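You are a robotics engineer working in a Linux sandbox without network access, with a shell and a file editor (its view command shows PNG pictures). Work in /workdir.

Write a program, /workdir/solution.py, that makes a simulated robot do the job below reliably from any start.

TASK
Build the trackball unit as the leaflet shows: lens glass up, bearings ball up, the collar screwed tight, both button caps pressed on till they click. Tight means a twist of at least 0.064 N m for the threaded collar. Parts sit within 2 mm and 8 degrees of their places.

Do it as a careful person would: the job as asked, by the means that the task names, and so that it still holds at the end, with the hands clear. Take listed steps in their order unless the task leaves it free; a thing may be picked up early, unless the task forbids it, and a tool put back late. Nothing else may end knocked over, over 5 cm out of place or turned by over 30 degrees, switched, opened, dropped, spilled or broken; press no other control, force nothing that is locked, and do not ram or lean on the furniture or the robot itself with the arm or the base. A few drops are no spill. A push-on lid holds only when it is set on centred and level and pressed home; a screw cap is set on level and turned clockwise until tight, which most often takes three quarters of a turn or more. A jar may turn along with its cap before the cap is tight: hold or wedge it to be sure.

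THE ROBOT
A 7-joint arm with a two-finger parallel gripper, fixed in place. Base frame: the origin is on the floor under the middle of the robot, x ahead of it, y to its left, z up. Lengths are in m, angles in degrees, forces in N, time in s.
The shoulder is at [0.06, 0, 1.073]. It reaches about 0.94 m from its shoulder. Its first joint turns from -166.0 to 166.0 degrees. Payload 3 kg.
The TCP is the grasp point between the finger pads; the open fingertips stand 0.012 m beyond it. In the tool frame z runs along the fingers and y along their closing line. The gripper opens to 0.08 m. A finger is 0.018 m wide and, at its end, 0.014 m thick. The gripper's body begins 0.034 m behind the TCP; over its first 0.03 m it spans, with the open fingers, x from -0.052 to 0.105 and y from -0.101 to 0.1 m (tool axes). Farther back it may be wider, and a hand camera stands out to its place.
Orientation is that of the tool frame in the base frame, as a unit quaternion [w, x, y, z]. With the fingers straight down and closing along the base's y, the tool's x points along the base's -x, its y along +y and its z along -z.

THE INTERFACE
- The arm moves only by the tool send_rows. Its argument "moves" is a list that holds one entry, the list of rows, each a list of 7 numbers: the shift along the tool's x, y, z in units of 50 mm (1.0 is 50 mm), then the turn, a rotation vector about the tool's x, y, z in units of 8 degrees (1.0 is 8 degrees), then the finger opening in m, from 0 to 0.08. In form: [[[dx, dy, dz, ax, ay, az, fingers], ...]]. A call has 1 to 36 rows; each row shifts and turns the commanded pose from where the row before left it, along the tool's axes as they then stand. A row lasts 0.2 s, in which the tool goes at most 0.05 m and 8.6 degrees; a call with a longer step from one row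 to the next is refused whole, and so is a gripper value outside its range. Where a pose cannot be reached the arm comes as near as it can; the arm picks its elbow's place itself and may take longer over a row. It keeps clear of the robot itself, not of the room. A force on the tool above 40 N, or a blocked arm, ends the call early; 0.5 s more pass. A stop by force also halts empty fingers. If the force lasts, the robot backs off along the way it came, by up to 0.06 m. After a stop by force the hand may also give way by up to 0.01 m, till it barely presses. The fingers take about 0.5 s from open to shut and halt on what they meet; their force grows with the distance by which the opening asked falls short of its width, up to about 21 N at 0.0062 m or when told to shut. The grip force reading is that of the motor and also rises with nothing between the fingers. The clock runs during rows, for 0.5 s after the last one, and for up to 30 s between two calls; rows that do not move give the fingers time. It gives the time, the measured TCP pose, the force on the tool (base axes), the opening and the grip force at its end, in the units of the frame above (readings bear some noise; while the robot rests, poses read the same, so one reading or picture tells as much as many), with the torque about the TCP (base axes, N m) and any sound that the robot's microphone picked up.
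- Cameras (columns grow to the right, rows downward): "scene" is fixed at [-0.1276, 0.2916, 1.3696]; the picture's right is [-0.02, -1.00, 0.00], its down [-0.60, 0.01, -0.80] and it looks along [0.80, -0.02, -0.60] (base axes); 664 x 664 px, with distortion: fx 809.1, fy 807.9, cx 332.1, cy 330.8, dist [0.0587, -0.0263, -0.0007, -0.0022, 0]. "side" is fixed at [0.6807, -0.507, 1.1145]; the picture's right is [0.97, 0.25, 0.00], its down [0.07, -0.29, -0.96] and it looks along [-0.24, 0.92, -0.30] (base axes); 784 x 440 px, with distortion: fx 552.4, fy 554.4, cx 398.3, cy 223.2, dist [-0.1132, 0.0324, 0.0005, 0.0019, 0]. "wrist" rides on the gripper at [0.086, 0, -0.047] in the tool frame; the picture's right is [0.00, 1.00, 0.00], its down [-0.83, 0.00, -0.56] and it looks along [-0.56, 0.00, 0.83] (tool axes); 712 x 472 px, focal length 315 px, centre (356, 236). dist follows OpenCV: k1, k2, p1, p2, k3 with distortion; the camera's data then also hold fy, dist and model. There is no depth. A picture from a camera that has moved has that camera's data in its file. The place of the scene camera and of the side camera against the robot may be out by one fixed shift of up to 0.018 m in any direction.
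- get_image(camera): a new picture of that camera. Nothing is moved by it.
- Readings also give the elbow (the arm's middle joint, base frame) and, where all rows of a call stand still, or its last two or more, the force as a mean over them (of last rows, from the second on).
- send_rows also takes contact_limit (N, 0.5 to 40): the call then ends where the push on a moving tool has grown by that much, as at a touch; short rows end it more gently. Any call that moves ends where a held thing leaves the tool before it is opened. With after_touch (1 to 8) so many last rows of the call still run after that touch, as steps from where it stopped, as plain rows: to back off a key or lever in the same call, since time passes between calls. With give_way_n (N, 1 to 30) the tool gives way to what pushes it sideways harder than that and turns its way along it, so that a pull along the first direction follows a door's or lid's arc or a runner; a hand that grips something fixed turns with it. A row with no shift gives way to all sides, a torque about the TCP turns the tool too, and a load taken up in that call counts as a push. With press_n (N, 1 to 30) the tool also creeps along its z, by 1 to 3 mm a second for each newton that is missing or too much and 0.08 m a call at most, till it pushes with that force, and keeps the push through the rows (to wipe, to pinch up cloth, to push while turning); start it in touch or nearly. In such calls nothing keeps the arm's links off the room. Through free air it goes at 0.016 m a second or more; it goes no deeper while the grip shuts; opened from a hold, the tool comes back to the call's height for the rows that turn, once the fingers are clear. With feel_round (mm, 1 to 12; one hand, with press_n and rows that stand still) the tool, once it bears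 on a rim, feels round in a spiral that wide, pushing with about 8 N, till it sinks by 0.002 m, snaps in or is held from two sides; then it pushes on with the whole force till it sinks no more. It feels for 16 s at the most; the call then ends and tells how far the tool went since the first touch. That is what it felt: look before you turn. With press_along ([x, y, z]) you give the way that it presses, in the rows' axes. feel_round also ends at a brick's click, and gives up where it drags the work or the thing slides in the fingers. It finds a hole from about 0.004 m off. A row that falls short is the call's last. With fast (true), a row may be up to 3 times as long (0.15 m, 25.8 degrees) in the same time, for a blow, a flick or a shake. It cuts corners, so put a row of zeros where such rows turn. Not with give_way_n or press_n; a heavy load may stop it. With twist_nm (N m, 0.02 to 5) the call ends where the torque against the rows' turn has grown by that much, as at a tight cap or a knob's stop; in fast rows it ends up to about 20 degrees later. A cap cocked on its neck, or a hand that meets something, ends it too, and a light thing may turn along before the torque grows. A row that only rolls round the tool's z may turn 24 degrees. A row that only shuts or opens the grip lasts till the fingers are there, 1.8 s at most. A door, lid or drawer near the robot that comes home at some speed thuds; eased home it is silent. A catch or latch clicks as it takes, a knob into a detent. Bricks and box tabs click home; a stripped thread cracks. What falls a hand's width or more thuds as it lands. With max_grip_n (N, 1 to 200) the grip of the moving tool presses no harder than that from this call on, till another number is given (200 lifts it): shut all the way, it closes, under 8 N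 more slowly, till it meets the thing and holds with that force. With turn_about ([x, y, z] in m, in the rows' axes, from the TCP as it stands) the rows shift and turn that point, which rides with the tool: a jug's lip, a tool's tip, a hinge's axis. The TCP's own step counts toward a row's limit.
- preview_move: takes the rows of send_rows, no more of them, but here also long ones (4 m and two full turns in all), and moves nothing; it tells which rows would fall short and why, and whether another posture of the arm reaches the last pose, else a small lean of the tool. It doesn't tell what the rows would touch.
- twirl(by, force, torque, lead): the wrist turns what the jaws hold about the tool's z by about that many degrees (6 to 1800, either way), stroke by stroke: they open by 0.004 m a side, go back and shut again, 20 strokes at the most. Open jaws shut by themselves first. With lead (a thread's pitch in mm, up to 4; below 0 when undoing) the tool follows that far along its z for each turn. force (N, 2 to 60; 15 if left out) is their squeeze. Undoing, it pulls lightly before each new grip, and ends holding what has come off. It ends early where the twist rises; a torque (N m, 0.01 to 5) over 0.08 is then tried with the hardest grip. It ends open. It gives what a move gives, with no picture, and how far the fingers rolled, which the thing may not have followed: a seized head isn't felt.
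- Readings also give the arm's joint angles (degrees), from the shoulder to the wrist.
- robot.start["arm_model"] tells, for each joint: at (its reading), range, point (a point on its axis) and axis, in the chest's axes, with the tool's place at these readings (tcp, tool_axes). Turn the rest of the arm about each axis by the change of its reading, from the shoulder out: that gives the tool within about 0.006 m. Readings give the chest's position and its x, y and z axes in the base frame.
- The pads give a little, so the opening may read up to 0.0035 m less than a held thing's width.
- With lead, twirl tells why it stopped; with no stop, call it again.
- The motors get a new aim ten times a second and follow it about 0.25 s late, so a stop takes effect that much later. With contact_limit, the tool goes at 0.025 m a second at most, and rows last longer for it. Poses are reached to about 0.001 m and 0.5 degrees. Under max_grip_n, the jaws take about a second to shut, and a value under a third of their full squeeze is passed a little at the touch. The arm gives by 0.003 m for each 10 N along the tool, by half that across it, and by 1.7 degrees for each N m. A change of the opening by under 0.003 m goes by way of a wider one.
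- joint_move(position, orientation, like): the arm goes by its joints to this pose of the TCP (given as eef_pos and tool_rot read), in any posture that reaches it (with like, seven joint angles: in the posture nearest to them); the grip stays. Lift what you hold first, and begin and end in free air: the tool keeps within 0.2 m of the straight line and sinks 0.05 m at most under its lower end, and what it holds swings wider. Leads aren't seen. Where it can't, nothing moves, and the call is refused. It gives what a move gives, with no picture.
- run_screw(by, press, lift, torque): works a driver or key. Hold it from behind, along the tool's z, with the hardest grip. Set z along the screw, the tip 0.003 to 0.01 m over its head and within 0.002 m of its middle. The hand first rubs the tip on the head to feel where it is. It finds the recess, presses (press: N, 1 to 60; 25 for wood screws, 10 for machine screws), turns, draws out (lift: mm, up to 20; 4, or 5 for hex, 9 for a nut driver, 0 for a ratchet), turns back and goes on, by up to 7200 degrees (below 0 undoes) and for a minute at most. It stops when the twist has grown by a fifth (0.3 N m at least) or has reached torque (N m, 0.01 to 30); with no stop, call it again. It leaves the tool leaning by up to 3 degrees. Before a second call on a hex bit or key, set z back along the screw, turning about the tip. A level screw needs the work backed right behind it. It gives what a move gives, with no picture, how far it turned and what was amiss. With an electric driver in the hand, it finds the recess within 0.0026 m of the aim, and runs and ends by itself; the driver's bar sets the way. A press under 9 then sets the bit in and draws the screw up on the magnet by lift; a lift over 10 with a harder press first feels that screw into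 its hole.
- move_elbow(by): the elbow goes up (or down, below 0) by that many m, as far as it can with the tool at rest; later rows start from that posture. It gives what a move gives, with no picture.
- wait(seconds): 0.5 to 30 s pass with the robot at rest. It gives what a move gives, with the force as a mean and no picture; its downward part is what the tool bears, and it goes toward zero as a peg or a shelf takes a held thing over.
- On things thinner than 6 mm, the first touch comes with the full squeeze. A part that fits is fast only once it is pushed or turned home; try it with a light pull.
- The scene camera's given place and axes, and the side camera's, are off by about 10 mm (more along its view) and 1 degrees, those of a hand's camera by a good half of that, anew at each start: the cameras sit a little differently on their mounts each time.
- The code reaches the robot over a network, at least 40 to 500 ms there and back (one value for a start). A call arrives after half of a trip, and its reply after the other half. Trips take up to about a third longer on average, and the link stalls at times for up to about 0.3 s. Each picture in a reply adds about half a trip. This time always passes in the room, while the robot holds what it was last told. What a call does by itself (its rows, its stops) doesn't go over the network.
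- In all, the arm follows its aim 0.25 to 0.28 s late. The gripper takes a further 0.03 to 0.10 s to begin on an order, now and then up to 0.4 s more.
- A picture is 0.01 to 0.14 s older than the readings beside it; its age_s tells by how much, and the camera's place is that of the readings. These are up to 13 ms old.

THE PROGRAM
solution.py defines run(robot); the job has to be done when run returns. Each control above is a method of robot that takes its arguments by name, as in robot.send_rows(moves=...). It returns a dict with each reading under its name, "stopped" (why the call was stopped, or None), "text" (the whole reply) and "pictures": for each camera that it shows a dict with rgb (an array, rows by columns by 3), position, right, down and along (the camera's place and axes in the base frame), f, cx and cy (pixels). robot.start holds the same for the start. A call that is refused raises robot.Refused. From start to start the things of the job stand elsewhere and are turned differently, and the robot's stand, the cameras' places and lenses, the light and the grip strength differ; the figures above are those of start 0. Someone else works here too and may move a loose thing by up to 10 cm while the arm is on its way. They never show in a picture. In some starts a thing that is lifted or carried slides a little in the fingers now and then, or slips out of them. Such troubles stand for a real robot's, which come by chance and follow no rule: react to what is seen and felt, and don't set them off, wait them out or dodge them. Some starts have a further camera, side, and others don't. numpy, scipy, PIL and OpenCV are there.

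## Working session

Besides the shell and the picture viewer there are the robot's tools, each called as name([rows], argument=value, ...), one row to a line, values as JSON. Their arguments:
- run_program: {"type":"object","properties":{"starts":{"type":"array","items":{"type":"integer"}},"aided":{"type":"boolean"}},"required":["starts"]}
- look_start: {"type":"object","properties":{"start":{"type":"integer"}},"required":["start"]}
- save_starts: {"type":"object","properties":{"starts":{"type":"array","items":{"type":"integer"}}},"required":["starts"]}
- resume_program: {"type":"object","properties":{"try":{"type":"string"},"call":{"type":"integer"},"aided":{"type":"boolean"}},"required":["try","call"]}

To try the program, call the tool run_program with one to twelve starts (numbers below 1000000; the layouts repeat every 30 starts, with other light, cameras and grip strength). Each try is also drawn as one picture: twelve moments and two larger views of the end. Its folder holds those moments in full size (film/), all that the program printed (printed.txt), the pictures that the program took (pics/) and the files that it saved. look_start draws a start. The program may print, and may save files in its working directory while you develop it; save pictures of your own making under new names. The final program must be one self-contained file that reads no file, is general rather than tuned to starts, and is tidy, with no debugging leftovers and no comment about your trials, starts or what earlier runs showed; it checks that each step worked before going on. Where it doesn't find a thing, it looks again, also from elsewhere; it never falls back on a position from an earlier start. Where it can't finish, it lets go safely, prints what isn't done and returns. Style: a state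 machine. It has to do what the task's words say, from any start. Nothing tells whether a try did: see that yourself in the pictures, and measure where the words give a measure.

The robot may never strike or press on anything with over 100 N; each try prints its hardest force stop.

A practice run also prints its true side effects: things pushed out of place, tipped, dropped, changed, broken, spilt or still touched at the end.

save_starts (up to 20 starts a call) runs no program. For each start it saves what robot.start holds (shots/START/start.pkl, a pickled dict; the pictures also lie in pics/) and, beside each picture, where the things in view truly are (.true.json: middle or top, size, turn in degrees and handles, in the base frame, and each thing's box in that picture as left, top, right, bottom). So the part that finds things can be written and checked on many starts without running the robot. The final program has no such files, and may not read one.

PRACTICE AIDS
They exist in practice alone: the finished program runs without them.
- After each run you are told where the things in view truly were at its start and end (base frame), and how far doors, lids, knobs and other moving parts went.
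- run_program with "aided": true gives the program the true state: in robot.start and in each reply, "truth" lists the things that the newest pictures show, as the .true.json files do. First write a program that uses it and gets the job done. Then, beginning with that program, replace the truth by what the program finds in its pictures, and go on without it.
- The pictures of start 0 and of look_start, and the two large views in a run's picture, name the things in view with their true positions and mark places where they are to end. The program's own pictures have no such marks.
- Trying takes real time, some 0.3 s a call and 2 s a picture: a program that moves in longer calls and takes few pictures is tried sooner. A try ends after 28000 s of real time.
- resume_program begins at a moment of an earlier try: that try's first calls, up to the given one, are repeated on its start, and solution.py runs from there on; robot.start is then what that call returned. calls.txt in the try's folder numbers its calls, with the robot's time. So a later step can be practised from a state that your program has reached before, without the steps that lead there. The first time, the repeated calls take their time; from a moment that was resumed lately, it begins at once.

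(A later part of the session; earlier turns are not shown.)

```bash
cd /workdir && cat src/50_plan.py src/dev_tail.py; cat tmp/t52.py tmp/chk.py tmp/drops.py
```

```text
# ---------------------------------------------------------------- the leaflet's steps, and grasps for them

def radial_stances(at, pitch=0):
    """With the camera outside, which is preferred, or over the foot."""
    return (bearing_of(at) + 180, pitch), (bearing_of(at), 0)


@dataclass(eq=False)
class Step:
    """One part and its place; heights are over the underside of the foot."""
    kind: Kind
    at: np.ndarray            # its place on the foot
    home: float               # height of its underside when it is in place
    entry: float              # height at which it meets what guides it
    release: float            # height at which it is let go
    tips: float               # height of the fingertips over its underside while it is held
    stances: tuple = tuple((yaw, 0) for yaw in range(0, 360, 15))   # the tool's yaw to the foot, and its pitch
    offset: float = 0.0       # the fingers keep this much farther from the foot's middle than the part

    def goal(self, foot, z=None):
        return Thing(self.kind, foot.at(self.at + UP * (self.home if z is None else z)), foot.R)

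    def aside(self, foot):
        return self.offset * foot.R @ self.at / max(np.linalg.norm(self.at), 1)


CARRIER_TOP = BOSS_TOP + BOARD.height + CARRIER.height
MIDDLE = np.zeros(3)
PITCHES = (-26, -22, -10, 0, 10, 20, 30, 45, 52)
PITCH_RANGES = ((-22, 45), (-26, 52), (-30, 60))   # the wider, the higher the hand must stay over the table
STEPS = (
    Step(BOARD, MIDDLE, BOSS_TOP, PIN_TOP, BOSS_TOP + 3.2, -2.5),
    Step(CARRIER, MIDDLE, CARRIER_TOP - 14, PIN_TOP, CARRIER_TOP - 14, 4),
    Step(LENS, MIDDLE, 28.4, CARRIER_TOP, 35, 6),
    *[Step(BEARING, at, 33.3, CARRIER_TOP, 35.6, 5.5, radial_stances(at), 2) for at in POCKETS],
    Step(BALL, MIDDLE, 44.2, 48, 45.4, 9),
    Step(COLLAR, MIDDLE, PLATE_TOP, CARRIER_TOP, 20.5, 22),
    # The hand leans outward over a cap, or its back would bear on the ball.
    *[Step(kind, at, 16.8, 23, 16.8, 5.5, radial_stances(at, -3.5)) for kind, at in zip(CAPS, SWITCHES)],
)


@dataclass
class Transfer:
    """Where the hand takes a thing, and where it lets it go."""
    thing: Thing
    grasp: Pose
    opening: float
    release: Pose


def width_across(thing, yaw):
    """The width between fingers that close on a thing at this yaw; the foot is held by its boss."""
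    return np.ptp(thing.at(BOSS if thing.kind is FOOT else thing.kind.points) @ polar(1, yaw + 90))


def pinch(place, tips, yaw, pitch=0.0, aside=0.0):
    """The pose with the fingers round place and their lowest corner at the height tips."""
    pose = Pose(np.zeros(3), yaw, pitch)
    corners = np.array([[-9, 0, 12], [9, 0, 12]]) @ pose.R.T
    lead = pose.R @ [np.clip(aside - pitch / 5, -9, 9), 0, 12]
    return pose.shifted([*(place - lead)[:2], tips - corners[:, 2].min()]).unwound()


def tip_height(world, thing, wanted):
    """The height of the fingertips round a thing; they reach below it only where it is on the stand."""
    on_stand = world.stand and thing.bottom > world.stand.top - 2 and flat(thing.p - world.stand.p) < 15
    return thing.bottom + (wanted if on_stand else max(wanted, 0.2))


def grasp_room(world, thing, pose):
    """Free space round a grasp as the fingers come in and shut, and the opening to come in with."""
    others, width = world.without(thing), width_across(thing, pose.yaw)
    if any(np.linalg.norm(pose.p - failed.p) < 4 and abs(wrap(pose.yaw - failed.yaw, -90, 180)) < 12
           and abs(pose.pitch - failed.pitch) < 5 for failed in world.failed_grasps):
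        return 0, 0
    for gap in (12, 6):
        room = others.clearance(pose, width + gap)
        if room > 2:
            break
    return min(room, gap, others.clearance(pose, width + 1) + 0.5) if room > 0 else room, width + gap


def mount_poses(world, step, margin=3):
    """The tool poses at which a step can be done, each with its merit."""
    goal, poses = step.goal(world.foot, step.release), []
    others = replace(world, foot=None, fitted=[])
    for rank, (yaw, pitch) in enumerate(step.stances):
        pose = pinch(goal.p + step.aside(world.foot), goal.p[2] + step.tips, world.foot.yaw + yaw, pitch)
        room = min(others.clearance(pose, width_across(goal, pose.yaw) + 8), pose.spare_reach() - 5)
        if room > margin:
            liked = -20 * rank if len(step.stances) == 2 else -abs(pose.yaw - azimuth(pose.p)) / 30
            poses.append((min(room, 15) + liked, pose))
    return poses


def plan_mounting(world, step, thing):
    """The best way to take a thing straight to its place, or None."""
    if thing.tilt > 10:
        return None
    goal, places = step.goal(world.foot), mount_poses(world.without(thing), step)
    rooms, plans = {}, []
    for merit, place in places:
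        if thing.kind in KEYED:
            yaws = [place.yaw + thing.yaw - goal.yaw + half for half in ((0, 180) if thing.kind in CAPS else (0,))]
        else:
            yaws = range(0, 360, 10)
        for yaw in yaws:
            aside = rot_z(yaw - place.yaw) @ step.aside(world.foot)
            grasp = pinch(thing.p + aside, tip_height(world, thing, step.tips), yaw, place.pitch)
            key = tuple(np.round([*grasp.p, grasp.yaw, grasp.pitch], 1))
            if key not in rooms:
                rooms[key] = grasp_room(world, thing, grasp)
            room, opening = rooms[key]
            if room > 1:
                plans.append((merit + 3 * room - abs(grasp.yaw - place.yaw) / 40, Transfer(thing, grasp, opening, place)))
    return max(plans, key=lambda plan: plan[0])[1] if plans else None


def grip_flaw(thing, pose):
    """How far the fingers are from meeting a thing squarely, as a slope that friction has to bear."""
    local = (thing.at(thing.kind.skin) - pose.p) @ pose.R
    beyond_pads = np.maximum(abs(local[:, 0]) - 9, local[:, 2] - 12)
    held, near = local[beyond_pads < -0.7], local[beyond_pads < 1.3]
    if len(held) < 6:
        return np.inf
    across, spots = held[:, 1], held[:, ::2]
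    skew = KDTree(spots[across > across.max() - 0.25]).query(spots[across < across.min() + 0.25])[0].min()
    return max(skew / max(np.ptp(across), 1), (np.ptp(near[:, 1]) - np.ptp(across)) / 4)


def holds(world, thing):
    """Ways to hold a thing however it rests: (cost, what pinch takes, pitch to let go at).

    One that leans, lies or is upside down is best held so that the wrist can right it.
    """
    leans = 10 < thing.tilt < 170
    heading = bearing_of(thing.R[:, 2]) if leans else thing.yaw
    lowest = tip_height(world, thing, -3 if thing.kind is BOARD else 1.3)
    levels = sorted({max(thing.middle[2] - depth, lowest) for depth in (10, 6, 4, 2.5, 1, -1.5)})
    place = thing.at(UP * 8.5) if thing.kind in SMALL and abs(thing.tilt - 90) < 45 else thing.middle
    enough = 90 + 0.55 * (90 - thing.kind.tipping) if thing.tilt > 135 else max(27, 0.6 * thing.kind.tipping)
    for turn, pitch, aside, tips in itertools.product(range(0, 360, 15), PITCHES, (0, -6, 6, -11, 11), levels):
        if abs(aside - pitch / 5) > 11.5:
            continue
        hold, cost = (place, tips, heading + turn, pitch, aside), abs(pitch) / 5 + abs(aside) + tips - levels[0]
        yield cost, hold, pitch
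        if leans:
            senses = {0: (-1,), 180: (1,)}.get(turn, ())
        else:
            senses = (-1, 1) if thing.tilt > 10 and (turn % 180 == 0 or thing.kind not in CAPS) else ()
        for upright in pitch + thing.tilt * np.array(senses):
            for end in {np.clip(upright, *limits) for limits in PITCH_RANGES}:
                if abs(upright - end) < enough:
                    yield cost + abs(upright - end) * thing.kind.tipping / 120 - 120, hold, end


def lands_first(load, pitch):
    """Whether a held thing reaches the table before the body of the hand does."""
    height = Pose(np.zeros(3), 0, pitch).R[2]
    return (HAND_BODY @ height).min() - BODY_MARGIN - 1 > (load.at(load.kind.points) @ height).min()


def moving_grasps(world, thing, count):
    """Grasps good enough to carry a thing to another spot: (pose, opening, pitch to let go at); best first."""
    grasps = []
    for cost, hold, end in sorted(holds(world, thing), key=lambda hold: hold[0]):
        grasp = pinch(*hold)
        possible = grasp.spare_reach() > 5 and lands_first(thing.within(grasp.p, grasp.R), end)
        flaw = grip_flaw(thing, grasp) if possible else np.inf
        room, opening = grasp_room(world, thing, grasp) if flaw < 0.4 else (0, 0)
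        if room > 0.5:
            grasps.append((cost + 30 * flaw - 2 * min(room, 6) - min(grasp.spare_reach(), 25) / 5, grasp, opening, end))
        if len(grasps) == count:
            break
    return [grasp[1:] for grasp in sorted(grasps, key=lambda grasp: grasp[0])]


def plan_move(world, thing):
    """A way to put a thing, stood up if it lies, on a spot from which it can go on; or None."""
    others, grasps = world.without(thing), moving_grasps(world, thing, 30)
    step = next(step for step in STEPS[len(world.fitted):] if step.kind is thing.kind)
    for (grasp, opening, pitch), spot in itertools.product(grasps[:6], others.free_spots(thing.p)[:60:6]):
        load = thing.within(grasp.p, grasp.R)
        for turn in sorted(range(-180, 180, 30), key=abs):
            release = Pose(np.zeros(3), grasp.yaw + turn + azimuth(spot) - azimuth(thing.p), pitch)
            turned = load.carried(release.p, release.R)
            lowest = min(turned.bottom, (FINGER @ release.R[2]).min() - 0.3)
            release = release.shifted([*(spot - turned.middle)[:2], spot[2] - lowest]).unwound()
            put = settled(load.carried(release.p, release.R), spot[2])
            after = replace(others, loose=others.loose + [put])
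            if others.clearance(release, opening) > 0.5 and (
                    plan_mounting(after, step, put) if put.tilt < 10 else
                    any(first.pitch != last for first, _, last in moving_grasps(after, put, 1))):
                return Transfer(thing, grasp, opening, release)
    return None


def foot_suits(world, margin=4):
    """Whether the hand can do every step with the foot where it is; loose parts will be gone by then."""
    bare = replace(world, loose=[])
    return all(len(mount_poses(bare, step, margin)) >= (10 if len(step.stances) > 2 else 1) for step in STEPS[::-1])


def plan_foot_shift(world, lengths, margin):
    """The smallest slide of the foot after which it suits, or None."""
    foot, inward = world.foot, azimuth(world.foot.p) + 180
    others, rim = replace(world, foot=None, fitted=[], table=-np.inf), slab(64, 38, 16, (0, 8))
    rim = np.vstack([rim + share * (np.roll(rim, 1, 0) - rim) for share in np.arange(0, 1, 0.05)])
    options = itertools.product(lengths, (0, -20, 20, -45, 45, -70, 70), (0, -13, 13, -26, 26))
    for length, side, turn in sorted(options, key=lambda option: option[0] + abs(option[2]) / 2 + abs(option[1]) / 20):
        shift = polar(length, inward + side)
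        way = [foot.moved(shift * share, rot_z(turn * share)) for share in np.linspace(0.1, 1, 10)]
        after = replace(world, foot=way[-1])
        if min(others.distance(stage.at(rim)).min() for stage in way) < 4 or not foot_suits(after, margin):
            continue
        for pitch, yaw in itertools.product((0, -10, 10, 20), sorted(range(-90, 195, 15), key=abs)):
            grasp = pinch(foot.p, foot.p[2] + PLATE_TOP + 1.5, azimuth(foot.p) + yaw, pitch)
            release = grasp.turned(turn, foot.p).shifted(shift)
            if world.clearance(grasp, 54) > 1 and after.clearance(release, 54) > 1:
                return Transfer(foot, grasp, 54, release)
    return None




# ======== development only
import pickle, time, io, base64, traceback, os
KINDS = {k.name: k for k in (FOOT, TRAY, STAND, LEAFLET, *PARTS)}
class _P(pickle.Pickler):
    def persistent_id(self, o): return o.name if isinstance(o, Kind) else None
    def reducer_override(self, o):
        if isinstance(o, type) and o.__name__ in ('Thing','World','Pose','Transfer','Optics','TopView'): return (str, (o.__name__,))
        if type(o).__name__ in ('Thing','World','Pose','Transfer','Optics','TopView'): return (dict, (dict(_cls=type(o).__name__, **o.__dict__),))
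        return NotImplemented
class _U(pickle.Unpickler):
    def persistent_load(self, n): return KINDS[n]
def _rebuild(o, memo):
    if isinstance(o, dict):
        if id(o) in memo: return memo[id(o)]
        d = {k: _rebuild(v, memo) for k, v in o.items() if k != '_cls'}
        if '_cls' in o:
            x = object.__new__(globals()[o['_cls']]); x.__dict__.update({'failed_grasps': [], 'phantoms': [], **d} if o['_cls'] == 'World' else d); memo[id(o)] = x; return x
        return d
    if isinstance(o, (list, tuple)): return type(o)(_rebuild(v, memo) for v in o)
    return o
def _dumps(o):
    f = io.BytesIO(); _P(f).dump(o); return f.getvalue()
def _loads(b): return _rebuild(_U(io.BytesIO(b)).load(), {})
def _fmt(w):
    if isinstance(w, (float, np.floating)): return f'{w:.2f}'
    if isinstance(w, np.ndarray): return str(w.round(2).tolist())
    return str(w)
class _Spy:
    def __init__(s, robot): s.r = robot; s.n = CALL0; s.start = robot.start; s.Refused = robot.Refused; s.pics = []; s.truth = {}; s.b = None; s.step = -1; s.rng = np.random.default_rng(int(robot.start['pictures']['scene']['rgb'].sum()) if not RESUME else 1); s.drops = set(s.rng.choice(10, FAULTS, replace=False, p=np.array(WEIGHTS) / sum(WEIGHTS)).tolist()); s.f = open('dev.log', 'w'); s.c = open('calls.log', 'w')
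    def __getattr__(s, name):
        def call(**k):
            b = s.b; step = len(b.world.fitted) if hasattr(b, 'world') else 0; drop = False
            if step != s.step: s.step = step; s.since = s.n
            if FAULTS and s.n - s.since > 420: raise KeyboardInterrupt
            if name == 'send_rows' and b.tag.startswith('insert') and b.load and step in s.drops and len(k['moves'][0]) > 6:
                s.drops.remove(step); rows = k['moves'][0]; drop = True
                i = len(rows) - 1 if s.rng.random() < 0.3 else int(s.rng.integers(4, len(rows)))
                rows = rows[:i] + [r[:6] + [min(b.arm.width + 9, 80) / 1000] for r in rows[i:i + 2]]; k = dict(k, moves=[rows])
            d = getattr(s.r, name)(**k); s.n += 1
            if drop: d['stopped'] = f'DROP at row {i}'
            if name == 'get_image':
                b = s.b; pic = dict(d['pictures'][k['camera']]); rgb = pic.pop('rgb')
                s.pics.append(dict(call=s.n, tag=b.tag, pic=pic, png=cv2.imencode('.webp', rgb[:, :, ::-1], [cv2.IMWRITE_WEBP_QUALITY, 101])[1].tobytes(), opening=b.arm.width, reply={a: b.arm.reply[a] for a in ('eef_pos','tool_rot','grip_width')}, truth=d.get('truth'), mount=b.optics.mount.copy(), table_colour=b.optics.table_colour, known=_dumps((replace(b.world, top_view=None), b.load))))
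            else:
                ex = [l for l in d['text'].split('\n') if not l.split(':')[0] in ('time_s','eef_pos','tool_rot','wrist_force','wrist_torque','grip_width','finger_force','joint angles','elbow','chest position','chest axes',"joints allow a turn about the tool's z of")]
                print(s.n, s.b.tag, len(k.get('moves', [[]])[0]), {a: v for a, v in k.items() if a not in ('moves', 'max_grip_n')}, d['time_s'], (np.array(d['eef_pos'])*1000).round(1).tolist(), d['wrist_force'], d['wrist_torque'], d['grip_width'], d['finger_force'], 'j', [round(d['joint angles'][j]) for j in (2, 4, 5)], ex, file=s.c, flush=True)
            if d.get('truth'): s.last = d['truth']
            return d
        return call
def run(robot):
    spy = _Spy(robot); t0 = time.time(); c0 = time.process_time()
    b = object.__new__(Builder); spy.b = b; b.tag = ''
    def note(*w): print(spy.n, b.tag, *map(_fmt, w), file=spy.f, flush=True)
    if RESUME:
        b.robot = spy; b.arm = Arm(spy); st = _loads(base64.b64decode(RESUME)); b.arm.__dict__.update(st.pop('_arm')); first = st.pop('_state'); b.__dict__.update(st); b.overview = []
    else:
        b.__init__(spy); first = 'find_work'
    b.note = note; snaps = {}
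    def wrap_state(name):
        f = getattr(b, name)
        def g():
            k = len(b.world.fitted); b.tag = f'{name}:{STEPS[k].kind.name if k < len(STEPS) else "end"}{k}'
            st = {a: v for a, v in b.__dict__.items() if a not in ('robot', 'arm', 'overview') and not callable(v)}
            st['world'] = replace(b.world, top_view=None); st['_arm'] = {a: v for a, v in b.arm.__dict__.items() if a not in ('robot', 'reply')}; st['_state'] = name
            snaps[spy.n] = _dumps(st); note(f'>> t={b.arm.reply["time_s"]} real={time.time()-t0:.0f} cpu={time.process_time()-c0:.0f}')
            try: return f()
            except Trouble as e: note('TROUBLE', e); raise
            except Exception as e: note('TROUBLE CRASH', traceback.format_exc()[-900:]); raise
        g.__name__ = name; setattr(b, name, g)
    for name in STATES: wrap_state(name)
    def spy_on(name):
        f = getattr(b, name)
        def g(*a, **k):
            old = b.load; r = f(*a, **k)
            if name == 'refit': note(' refit', r.kind.name, 'd', r.p - a[1].p, wrap(r.yaw - a[1].yaw), 's', r.score)
            elif b.load: note(' ' + name, b.load.p, b.load.R[:2, 2] * 57.3, b.load.yaw, 's', b.load.score, 'w', b.arm.width)
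            return r
        setattr(b, name, g)
    for name in ('refit', 'take', 'check_load'): spy_on(name)
    try: b.run(getattr(b, first))
    except BaseException: print(traceback.format_exc()[-1500:])
    note('END', f'real={time.time()-t0:.0f}')
    pickle.dump(dict(pics=spy.pics, snaps=snaps, top=_dumps(b.world.top_view)), open('log.pkl', 'wb'))
# t52.py RUN...: true tilt of the bearings over time
exec(open('/workdir/tmp/dev.py').read())
for d in sorted(sum((glob.glob(f'/workdir/runs/{a}*') for a in sys.argv[1:]),[])):
    try: L=pickle.load(open(d+'/log.pkl','rb'))['pics']
    except Exception: continue
    out=[];prev=None
    for l in L:
        T=l['truth'] or []; F=[t for t in T if t['name']=='weighted foot']
        if not F: continue
        c=np.array(F[0]['centre'])*1000; R=rot_z(F[0]['yaw']); row={}
        for t in T:
            p=(np.array(t['centre'])*1000-c)@R
            if 'bearing unit' in t['name'] and flat(p)<25 and p[2]+c[2]<786: row[int(wrap(bearing_of(p),0)//60)]=t['tilt']
        if len(row)==3 and l['tag'].startswith('release'):
            out.append(l['tag'].split(':')[1][-2:]+':'+','.join(str(row[k]) for k in sorted(row)))
    print(d[14:],' '.join(out))
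# chk.py RUN: true state of the parts on the foot, from the last pictures that show them
exec(open('/workdir/tmp/dev.py').read())
for d in sorted(glob.glob(f'/workdir/runs/{sys.argv[1]}*')):
    L=pickle.load(open(d+'/log.pkl','rb'))['pics']; last={}
    for l in L:
        T=l['truth'] or []; F=[t for t in T if t['name']=='weighted foot']
        if not F: continue
        c=np.array(F[0]['centre'])*1000; R=rot_z(F[0]['turn'] if 'turn' in F[0] else F[0]['yaw'])
        for t in T:
            p=(np.array(t['centre'])*1000-c)@R
            if 'bearing unit' in t['name'] or 'lens' in t['name']:
                if flat(p)<25: last[t['name'][:4]+str(int(wrap(bearing_of(p),0)//60) if 'unit' in t['name'] else '')]=(l['call'],round(float(flat(p)),1),round(p[2]+c[2]),t['tilt'])
    print(d[14:],last)
# drops.py RUN: what became of each dropped part
exec(open('/workdir/tmp/dev.py').read())
import re
NM={'board':'board','carrier':'carrier','lens':'lens','bearing':'ball bearing','ball':'red ball','collar':'collar','orange cap':'cap','white cap':'cap'}
AB={'find_part':'f','pick':'p','insert':'i','release':'r','next_step':'OK','recover':'R','put_aside':'a','examine_foot':'x','search':'s','place_foot':'','tighten':'t','press_home':'h','give_up':'GIVEUP','finish':'','find_work':'W','survey':'','calibrate':'','nudge':'n','reseat':'e','clear_way':'c'}
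for d in sorted(glob.glob(f'/workdir/runs/{sys.argv[1]}*')):
    log=open(d+'/dev.log').read().split('\n'); L=pickle.load(open(d+'/log.pkl','rb'))['pics']
    steps={}
    for l in log:
        m=re.match(r'(\d+) (\w+):([a-z ]+)(\d+) (.*)',l)
        if not m: continue
        c,st,kind,k,rest=m.groups(); e=steps.setdefault(int(k),dict(kind=kind,seq='',c0=int(c),tr=[],drop=[])); e['c1']=int(c)
        if rest.startswith('>>'): e['seq']+=AB.get(st,'?')
        if rest.startswith('TROUBLE'):
            if 'DROP' in rest or 'left' in rest: e['drop'].append(int(c)); e['seq']+='[D]' if 'DROP' in rest else '[slip]'
            else: e['seq']+='!'; e['tr'].append(c+' '+re.sub(r'the |stopped in row \d+: ','',rest[8:])[:30])
    print(d[14:],log[-2].split()[0],'DONE' if 'built' in open(d+'/printed.txt').read() else 'FAILED')
    for k,e in steps.items():
        if e['seq'].lstrip('W') in ('fpirOK','fpitrOK','','pxfpirOK','xfpirOK','fpfpirOK'): continue
        where=''
        for c in e['drop'][:2]:
            for l in L:
                if l['call']>c and l['truth']:
                    w=_loads(l['known'])[0]
                    if not w.foot: continue
                    known=[t.middle for t in w.loose+w.mounted if NM[t.kind.name]==NM[e['kind']]]
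                    T=[t for t in l['truth'] if NM[e['kind']] in t['name'] and all(flat(np.array(t['centre'])*1000-p)>4 for p in known)]
                    if T: where+=f" @{c} {w.foot.local(np.array(T[0]['centre'])*1000).round().astype(int).tolist()} tilt {T[0]['tilt']}"; break
        print('   ',e['kind']+str(k),f"{e['c0']}+{e['c1']-e['c0']}",e['seq'][:70],where,'|'.join(e['tr'][:4]))
```

```bash
cd /workdir && grep -n -i "force" runs/038_start141/calls.log | grep -i "stop" | cut -c1-420 | head; cat runs/038_start141/printed.txt | head -20; python3 tmp/drops.py 038_start141; python3 mk.py
```

```text
42:66 pick:board0 13 {'contact_limit': 3} 216.4 [211.1, 597.4, 754.9] [-0.2, -1.0, -0.3] [-0.02, 0.01, 0.01] 0.0434 12.8 j [52, -39, 71] ["stopped in row 13: the force on the tool changed by as much as was asked; the commanded pose now lies on the row's line, as far along as the tool got"]
56:83 pick:board0 1 {} 266.5 [208.9, 594.2, 752.3] [0.1, -0.7, 0.7] [-0.02, -0.03, 0.02] 0.0471 0.1 j [34, -44, 37] ['mean force: [0.17, -0.03, 3.25]', 'stops so far: 1, the hardest at 40 N', 'stopped in row 1: the force on the tool passed its limit at 40 N (the readings are from after the stop); the commanded pose is now the measured one']
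57:84 pick:board0 1 {} 267.6 [208.9, 594.1, 752.3] [-0.6, 0.6, -0.6] [0.03, -0.02, -0.03] 0.0429 12.4 j [34, -44, 37] ['mean force: [-0.03, -0.06, 0.23]', 'stops so far: 1, the hardest at 40 N']
58:85 insert:board0 29 {} 274.1 [542.5, 494.6, 809.0] [-0.4, 0.3, -0.2] [0.02, 0.0, -0.03] 0.0429 12.4 j [23, -24, 46] ['mean force: [0.05, 0.22, 0.23]', 'stops so far: 1, the hardest at 40 N']
59:86 insert:board0 6 {'contact_limit': 6} 275.9 [542.7, 494.0, 791.6] [0.0, -0.5, -0.8] [-0.03, 0.0, 0.03] 0.0429 12.8 j [22, -25, 44] ['mean force: [0.04, -0.28, -0.16]', 'stops so far: 1, the hardest at 40 N']
60:88 insert:board0 3 {} 277.5 [542.7, 494.1, 791.7] [0.9, 0.3, 0.1] [0.04, 0.0, 0.01] 0.0429 12.6 j [22, -25, 44] ['mean force: [-0.13, -0.03, -0.35]', 'stops so far: 1, the hardest at 40 N']
61:89 insert:board0 4 {} 279.1 [543.8, 492.9, 787.0] [-0.7, 0.2, -0.9] [0.04, -0.01, 0.04] 0.0429 12.4 j [22, -25, 44] ['mean force: [0.3, -0.12, 0.31]', 'stops so far: 1, the hardest at 40 N']
62:90 insert:board0 4 {} 280.5 [542.3, 494.0, 787.5] [-0.7, 0.8, 0.4] [0.0, 0.0, 0.0] 0.0429 12.8 j [22, -25, 44] ['mean force: [-0.05, -0.08, -0.19]', 'stops so far: 1, the hardest at 40 N']
63:91 insert:board0 4 {} 281.9 [542.3, 494.0, 788.0] [-0.4, 0.2, 0.3] [0.02, 0.02, 0.0] 0.0429 12.1 j [22, -25, 44] ['mean force: [-0.23, -0.1, -0.25]', 'stops so far: 1, the hardest at 40 N']
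64:92 insert:board0 4 {} 283.4 [543.2, 494.1, 788.0] [-0.6, 0.2, 0.1] [-0.03, 0.0, 0.04] 0.0429 12.0 j [22, -25, 44] ['mean force: [-0.18, 0.27, 0.26]', 'stops so far: 1, the hardest at 40 N']
insert: stopped in row 16: the held thing left the tool; the commanded pose is now the measured one
The trackball unit is built.
038_start141 391 DONE
    board0 0+100 Wfpi[slip]RxfpfpirOK  @38 [1, 48, 16] tilt 14 
    orange cap8 339+29 fpirxOK  
112226
```

run_program(starts=[134,144], aided=true)

```text
start 134: the program ran to its end; ended at 870 s after 446 calls; force stops 0; side effects: none; picture: runs/041_start134/film.png
truly, at the start (base frame, m): weighted foot middle [0.842, -0.176, 0.757], turned 167.0 degrees; blue sensor board middle [0.842, 0.134, 0.755], turned -60.0 degrees; bearing carrier middle [0.7, -0.095, 0.747], turned 77.0 degrees; lens barrel middle [0.635, -0.113, 0.747], turned -149.0 degrees; ball bearing unit middle [0.669, -0.22, 0.748], turned -20.0 degrees; ball bearing unit middle [0.765, -0.059, 0.748], turned 64.0 degrees; ball bearing unit middle [0.876, -0.094, 0.748], turned 4.0 degrees; red ball middle [0.679, -0.005, 0.757], turned 12.0 degrees; threaded collar middle [0.725, -0.263, 0.766], turned 11.0 degrees; button cap middle [0.825, -0.329, 0.746], turned -110.0 degrees; button cap middle [0.828, -0.058, 0.746], turned -64.0 degrees
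truly, at the end (base frame, m): weighted foot middle [0.784, -0.165, 0.757], turned 145.0 degrees; blue sensor board middle [0.784, -0.165, 0.766], turned 146.0 degrees; bearing carrier middle [0.784, -0.165, 0.772], turned 146.0 degrees; lens barrel middle [0.784, -0.165, 0.775], turned -153.0 degrees; ball bearing unit middle [0.797, -0.166, 0.782], turned -15.0 degrees; ball bearing unit middle [0.777, -0.176, 0.782], turned 65.0 degrees; ball bearing unit middle [0.778, -0.153, 0.782], turned -59.0 degrees; red ball middle [0.784, -0.165, 0.802], turned 12.0 degrees; threaded collar middle [0.784, -0.165, 0.782], turned 6.0 degrees; button cap middle [0.823, -0.192, 0.763], turned -35.0 degrees; button cap middle [0.746, -0.138, 0.763], turned -35.0 degrees; leaflet middle [1.029, -0.129, 0.873], turned -90.0 degrees; small parts tray middle [0.822, 0.089, 0.746], turned -80.0 degrees
pick: the bearing is not where it was
insert: the white cap is askew in the fingers
insert: the white cap is askew in the fingers
The trackball unit is built.

start 144: the program ran to its end; ended at 723 s after 375 calls; force stops 0; side effects: none; picture: runs/041_start144/film.png
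truly, at the start (base frame, m): weighted foot middle [0.658, 0.432, 0.757], turned 111.0 degrees; blue sensor board middle [0.438, 0.705, 0.755], turned -30.0 degrees; bearing carrier middle [0.815, 0.374, 0.747], turned -170.0 degrees; lens barrel middle [0.385, 0.451, 0.747], turned -42.0 degrees; ball bearing unit middle [0.274, 0.686, 0.748], turned 116.0 degrees; ball bearing unit middle [0.474, 0.649, 0.752], turned -151.0 degrees; ball bearing unit middle [0.404, 0.514, 0.748], turned -120.0 degrees; red ball middle [0.424, 0.418, 0.757], turned 152.0 degrees; threaded collar middle [0.532, 0.517, 0.766], turned -61.0 degrees; button cap middle [0.689, 0.189, 0.746], turned 108.0 degrees; button cap middle [0.661, 0.259, 0.746], turned 10.0 degrees; small parts tray middle [0.443, 0.656, 0.746], turned -50.0 degrees
truly, at the end (base frame, m): weighted foot middle [0.658, 0.432, 0.757], turned 111.0 degrees; blue sensor board middle [0.659, 0.432, 0.766], turned 110.0 degrees; bearing carrier middle [0.658, 0.432, 0.772], turned 109.0 degrees; lens barrel middle [0.659, 0.432, 0.775], turned -47.0 degrees; ball bearing unit middle [0.661, 0.445, 0.782], turned 116.0 degrees; ball bearing unit middle [0.669, 0.423, 0.782], turned -150.0 degrees; ball bearing unit middle [0.646, 0.428, 0.782], turned -123.0 degrees; red ball middle [0.659, 0.432, 0.802], turned 147.0 degrees; threaded collar middle [0.658, 0.432, 0.782], turned -65.0 degrees; button cap middle [0.675, 0.388, 0.763], turned 111.0 degrees; button cap middle [0.642, 0.476, 0.763], turned -69.0 degrees; leaflet middle [0.71, 0.681, 0.873], turned -45.0 degrees; small parts tray middle [0.443, 0.656, 0.746], turned -50.0 degrees
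pick: the lens is not where it was
The trackball unit is built.
```

```bash
cd /workdir; python3 tmp/t52.py 041; python3 tmp/drops.py 041; grep -n "cap" runs/041_start134/dev.log | cut -c1-260 | head -90
```

```text
041_start134 g5:0,0,0 l6:0,3,0 r7:0,2,0 p8:0,2,0 p9:0,2,0
041_start144 g5:0,0,0 l6:1,1,1 r7:0,0,0 p8:0,0,0 p9:0,0,0
041_start134 446 DONE
    bearing4 136+41 fp!RxfpirOK  144 bearing is not where it was
    white cap9 331+114 fpfpi!Raxfpi!RaxfpirxOK  365 white cap is askew in fingers|398 white cap is askew in fingers
041_start144 375 DONE
    lens2 111+53 fp!RxfpirOK  119 lens is not where it was
    orange cap8 321+31 fpirxOK  
223:307 find_part:orange cap8 >> t=571.2 real=495 cpu=60
224:311 find_part:orange cap8 target [(np.float64(0.6951926940277541), np.float64(0.0))]
225:311 pick:orange cap8 >> t=579.2 real=501 cpu=60
226:315 pick:orange cap8  refit orange cap d [-0.05, 0.81, 0.0] 0.25 s 0.94
227:318 pick:orange cap8  take [0.93, 0.01, 19.25] [-3.46, -0.14] 180.00 s 0.94 w 38.80
228:318 insert:orange cap8 >> t=593.4 real=510 cpu=61
229:320 insert:orange cap8  load 0.88 False [-0.44, -0.01, -0.02] 175.84
230:320 insert:orange cap8  check_load [0.49, 0.0, 19.23] [-4.16, -0.11] 179.60 s 0.88 w 38.80
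231:320 insert:orange cap8  refit foot d [-0.04, -0.08, 0.0] 0.04 s 0.89
232:327 insert:orange cap8 lowered 5.04 [0.02, 0.3, 5.05]
233:328 insert:orange cap8 press True 6.24 [0.05, 0.22, 6.25] [3.7, -3.66, -12.91] [0.05, 0.21, 0.01] -4.35
234:328 release:orange cap8 >> t=609.5 real=523 cpu=61
235:331 release:orange cap8 foot [0.05, 0.01, 0.0] 0.26 0.75
236:331 release:orange cap8  refit orange cap d [-0.06, 0.1, 0.12] -0.02 s 0.84
237:331 release:orange cap8  refit orange cap d [0.06, 0.01, 0.0] -0.05 s 0.29
238:331 release:orange cap8  refit orange cap d [0.03, 0.07, -0.52] 0.14 s 0.38
239:331 release:orange cap8  refit orange cap d [0.12, -0.0, 0.35] -0.78 s 0.22
240:331 release:orange cap8 seen [0.11, -0.04, 0.12] 2.71 -0.02 0.84
241:331 next_step:orange cap8 >> t=612.9 real=527 cpu=61
242:331 find_part:white cap9 >> t=612.9 real=527 cpu=61
243:335 find_part:white cap9 target [(np.float64(0.5959178150551794), np.float64(0.0))]
244:335 pick:white cap9 >> t=621.1 real=532 cpu=62
245:339 pick:white cap9  refit white cap d [0.19, 0.22, 0.0] -0.52 s 0.64
246:342 pick:white cap9  take [-6.12, 0.01, 14.99] [19.37, -0.07] -90.02 s 0.64 w 19.10
247:344 pick:white cap9  load 0.71 False [0.47, 0.01, 0.02] 159.39
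248:344 pick:white cap9  check_load [-5.65, 0.02, 15.01] [20.17, 0.07] -89.62 s 0.71 w 19.10
249:348 find_part:white cap9 >> t=649.4 real=554 cpu=64
250:353 find_part:white cap9 target [(np.float64(0.7004696292664947), np.float64(0.0))]
251:353 pick:white cap9 >> t=661.5 real=564 cpu=66
252:357 pick:white cap9  refit white cap d [-0.03, 0.36, 0.0] 0.41 s 0.60
253:360 pick:white cap9  take [0.83, 0.01, 17.17] [-0.19, -0.12] 180.00 s 0.60 w 39.10
254:360 insert:white cap9 >> t=673.6 real=572 cpu=66
255:362 insert:white cap9  load 0.51 True [0.06, 0.0, -0.99] 179.77
256:365 insert:white cap9  load again 0.32 False [-1.6, 0.01, 0.81] 179.84
257:365 insert:white cap9  check_load [0.83, 0.01, 17.17] [-0.19, -0.12] 180.00 s 0.60 w 39.10
258:365 insert:white cap9 TROUBLE the white cap is askew in the fingers
259:365 recover:white cap9 >> t=684.0 real=584 cpu=67
260:366 put_aside:white cap9 >> t=685.0 real=585 cpu=67
261:369 put_aside:white cap9  load 0.68 False [-0.63, -0.01, 0.59] 176.91
262:369 put_aside:white cap9  check_load [0.21, 0.0, 17.76] [-3.08, -0.14] -179.59 s 0.68 w 39.10
263:373 examine_foot:white cap9 >> t=701.1 real=600 cpu=67
264:379 examine_foot:white cap9  refit foot d [-0.27, -0.22, 0.0] -0.31 s 0.84
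265:379 examine_foot:white cap9 foot [-0.27, -0.22, 0.0] -0.31 0.84
266:379 place_foot:white cap9 >> t=713.6 real=609 cpu=69
267:379 find_part:white cap9 >> t=713.6 real=609 cpu=69
268:385 find_part:white cap9 target [(np.float64(0.695828448932853), np.float64(0.0))]
269:385 pick:white cap9 >> t=729.1 real=630 cpu=79
270:389 pick:white cap9  refit white cap d [-0.29, -0.21, 0.0] 0.55 s 0.55
271:392 pick:white cap9  take [-0.2, 0.01, 16.17] [0.35, -0.09] 180.00 s 0.55 w 39.00
272:392 insert:white cap9 >> t=750.8 real=645 cpu=79
273:395 insert:white cap9  load 0.36 False [-0.74, 0.0, -0.03] 178.80
274:398 insert:white cap9  load again 0.28 False [-0.48, 0.01, 0.15] 178.84
275:398 insert:white cap9  check_load [-0.2, 0.01, 16.17] [0.35, -0.09] 180.00 s 0.55 w 39.00
276:398 insert:white cap9 TROUBLE the white cap is askew in the fingers
277:398 recover:white cap9 >> t=764.5 real=670 cpu=80
278:399 put_aside:white cap9 >> t=765.4 real=672 cpu=80
279:402 put_aside:white cap9  load 0.56 False [0.1, -0.0, -0.4] 179.67
280:402 put_aside:white cap9  check_load [-0.1, 0.01, 15.78] [-0.32, -0.09] 179.33 s 0.56 w 39.00
281:406 examine_foot:white cap9 >> t=781.9 real=696 cpu=81
282:412 examine_foot:white cap9  refit foot d [0.19, -0.01, 0.0] -0.06 s 0.84
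283:412 examine_foot:white cap9 foot [0.19, -0.01, 0.0] -0.06 0.84
284:412 place_foot:white cap9 >> t=794.4 real=708 cpu=82
285:412 find_part:white cap9 >> t=794.4 real=708 cpu=82
286:418 find_part:white cap9 target [(np.float64(0.6346410767565567), np.float64(0.0))]
287:418 pick:white cap9 >> t=809.7 real=732 cpu=92
288:422 pick:white cap9  refit white cap d [0.17, 0.0, 0.0] 0.33 s 0.62
289:425 pick:white cap9  take [-0.27, 0.01, 18.68] [-0.22, -0.13] -0.00 s 0.62 w 39.10
290:425 insert:white cap9 >> t=831.1 real=748 cpu=92
291:428 insert:white cap9  load 0.44 False [0.25, 0.01, -0.48] 179.87
292:428 insert:white cap9  check_load [-0.02, 0.02, 18.2] [0.03, -0.13] -0.48 s 0.44 w 39.10
293:428 insert:white cap9  refit foot d [-0.06, -0.16, 0.0] 0.06 s 0.96
294:435 insert:white cap9 lowered 2.22 [0.25, 0.63, 2.22]
295:436 insert:white cap9 press True 6.32 [0.6, 0.25, 6.32] [3.03, -1.09, -7.12] [-0.01, -0.01, 0.01] -0.40
296:436 release:white cap9 >> t=852.2 real=782 cpu=93
297:439 release:white cap9 foot [-0.53, 0.56, 0.0] -0.13 0.74
298:439 release:white cap9  refit white cap d [0.0, 0.0, 0.0] 0.00 s 0.00
299:439 release:white cap9  refit white cap d [0.0, 0.0, 0.0] 0.00 s 0.00
300:439 release:white cap9  refit white cap d [0.0, 0.0, 0.0] 0.00 s 0.00
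301:439 release:white cap9  refit white cap d [0.0, 0.0, 0.0] 0.00 s 0.00
302:439 release:white cap9 seen [0.0, 0.0, 0.0] 0.00 0.00 0.00
303:439 examine_foot:white cap9 >> t=854.8 real=786 cpu=93
304:445 examine_foot:white cap9  refit foot d [0.4, -0.46, 0.0] 0.12 s 0.64
305:445 examine_foot:white cap9 foot [0.4, -0.46, 0.0] 0.12 0.64
306:445 examine_foot:white cap9  refit white cap d [-0.12, 0.07, -0.12] -0.38 s 0.78
307:445 examine_foot:white cap9  refit white cap d [-0.13, 0.07, -2.6] -0.39 s 0.78
308:445 examine_foot:white cap9  refit white cap d [-1.79, 0.98, -3.19] -0.30 s 0.45
309:445 examine_foot:white cap9  refit white cap d [0.19, -0.03, 1.24] -0.31 s 0.27
310:445 examine_foot:white cap9 seen [0.14, 0.02, -0.1] 2.93 -0.39 0.78
311:445 next_step:white cap9 >> t=866.8 real=797 cpu=94
```

```bash
cd /workdir && grep -E "^(7[0-9]|8[0-4]) " runs/038_start141/calls.log | cut -c1-260; grep -E "^(6[0-9]|7[0-9]|8[0-4]) " runs/038_start141/dev.log | cut -c1-200
```

```text
70 find_part:board0 0 {'position': [0.17575268876869296, 0.45552312240194587, 0.9302861768801227], 'orientation': [0.0, -0.6138882974413449, 0.7893929048734648, 0.0], 'like': [75.74237268752874, 5, 0, 130, 0, 45, 0]} 227.3 [175.7, 456.1, 929.9] [-0.1, 0.0, -0.
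71 find_part:board0 27 {} 233.4 [216.1, 606.5, 837.2] [-1.0, 0.8, 0.2] [0.01, 0.0, 0.01] 0.0532 0.1 j [55, -52, 53] ['mean force: [0.35, 0.17, 0.08]']
73 find_part:board0 27 {} 239.8 [176.1, 453.6, 929.1] [0.4, 0.2, 0.0] [-0.01, -0.03, -0.04] 0.0532 0.1 j [56, 2, 37] ['mean force: [-0.24, -0.13, 0.26]']
74 find_part:board0 0 {'position': [0.17714984780720186, 0.4551658084245228, 0.9302861768801227], 'orientation': [0.0, -0.6126765070840924, 0.7903337887672752, 0.0], 'like': [75.56656896201976, 5, 0, 130, 0, 45, 0]} 242.3 [177.2, 455.2, 930.9] [0.6, 0.1, -0.2]
75 find_part:board0 20 {} 246.9 [198.3, 601.5, 836.5] [0.4, -0.3, 0.5] [-0.02, 0.01, 0.01] 0.0532 0.0 j [20, -17, 39] ['mean force: [0.42, 0.09, -0.02]']
77 pick:board0 1 {} 254.4 [198.5, 601.3, 837.0] [-0.8, 0.0, 0.0] [0.03, -0.01, 0.01] 0.0532 0.0 j [18, -16, 38] []
78 pick:board0 22 {} 259.5 [209.8, 595.9, 809.2] [0.9, 0.2, 0.6] [0.01, 0.02, 0.02] 0.0561 0.1 j [38, -39, 41] ['mean force: [0.01, -0.04, 0.06]']
79 pick:board0 12 {'contact_limit': 6} 262.5 [209.2, 596.2, 764.5] [-0.2, 0.0, 0.3] [-0.02, 0.0, 0.01] 0.0561 0.0 j [35, -43, 38] ['mean force: [0.31, 0.02, -0.26]']
81 pick:board0 1 {} 263.7 [209.0, 595.3, 759.0] [-0.9, -0.2, -0.1] [0.03, 0.01, -0.02] 0.0561 0.1 j [34, -44, 38] []
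82 pick:board0 5 {'contact_limit': 4} 265.3 [209.0, 594.4, 752.3] [-0.3, -0.1, 3.5] [-0.06, 0.07, 0.02] 0.0561 0.0 j [34, -44, 37] []
83 pick:board0 1 {} 266.5 [208.9, 594.2, 752.3] [0.1, -0.7, 0.7] [-0.02, -0.03, 0.02] 0.0471 0.1 j [34, -44, 37] ['mean force: [0.17, -0.03, 3.25]', 'stops so far: 1, the hardest at 40 N', 'stopped in row 1: the force on the tool passed its limit at 40 N (the 
84 pick:board0 1 {} 267.6 [208.9, 594.1, 752.3] [-0.6, 0.6, -0.6] [0.03, -0.02, -0.03] 0.0429 12.4 j [34, -44, 37] ['mean force: [-0.03, -0.06, 0.23]', 'stops so far: 1, the hardest at 40 N']
61 pick:board0  load 0.39 False [-0.12, 0.0, -0.63] 154.77
64 pick:board0  load again 0.46 False [-0.01, 0.0, -0.35] 154.74
64 pick:board0  check_load [1.92, 0.0, 10.35] [-24.45, 0.02] 167.33 s 0.46 w 43.40
68 find_part:board0 >> t=218.9 real=341 cpu=87
76 find_part:board0 target [(np.float64(0.7745721393843852), np.float64(0.0))]
76 pick:board0 >> t=246.9 real=370 cpu=93
80 pick:board0  refit board d [0.43, -0.72, 0.0] 0.11 s 0.86
84 pick:board0  take [-0.47, 0.0, 12.01] [0.0, 0.0] -179.72 s 0.86 w 42.90
84 insert:board0 >> t=267.6 real=384 cpu=94
```

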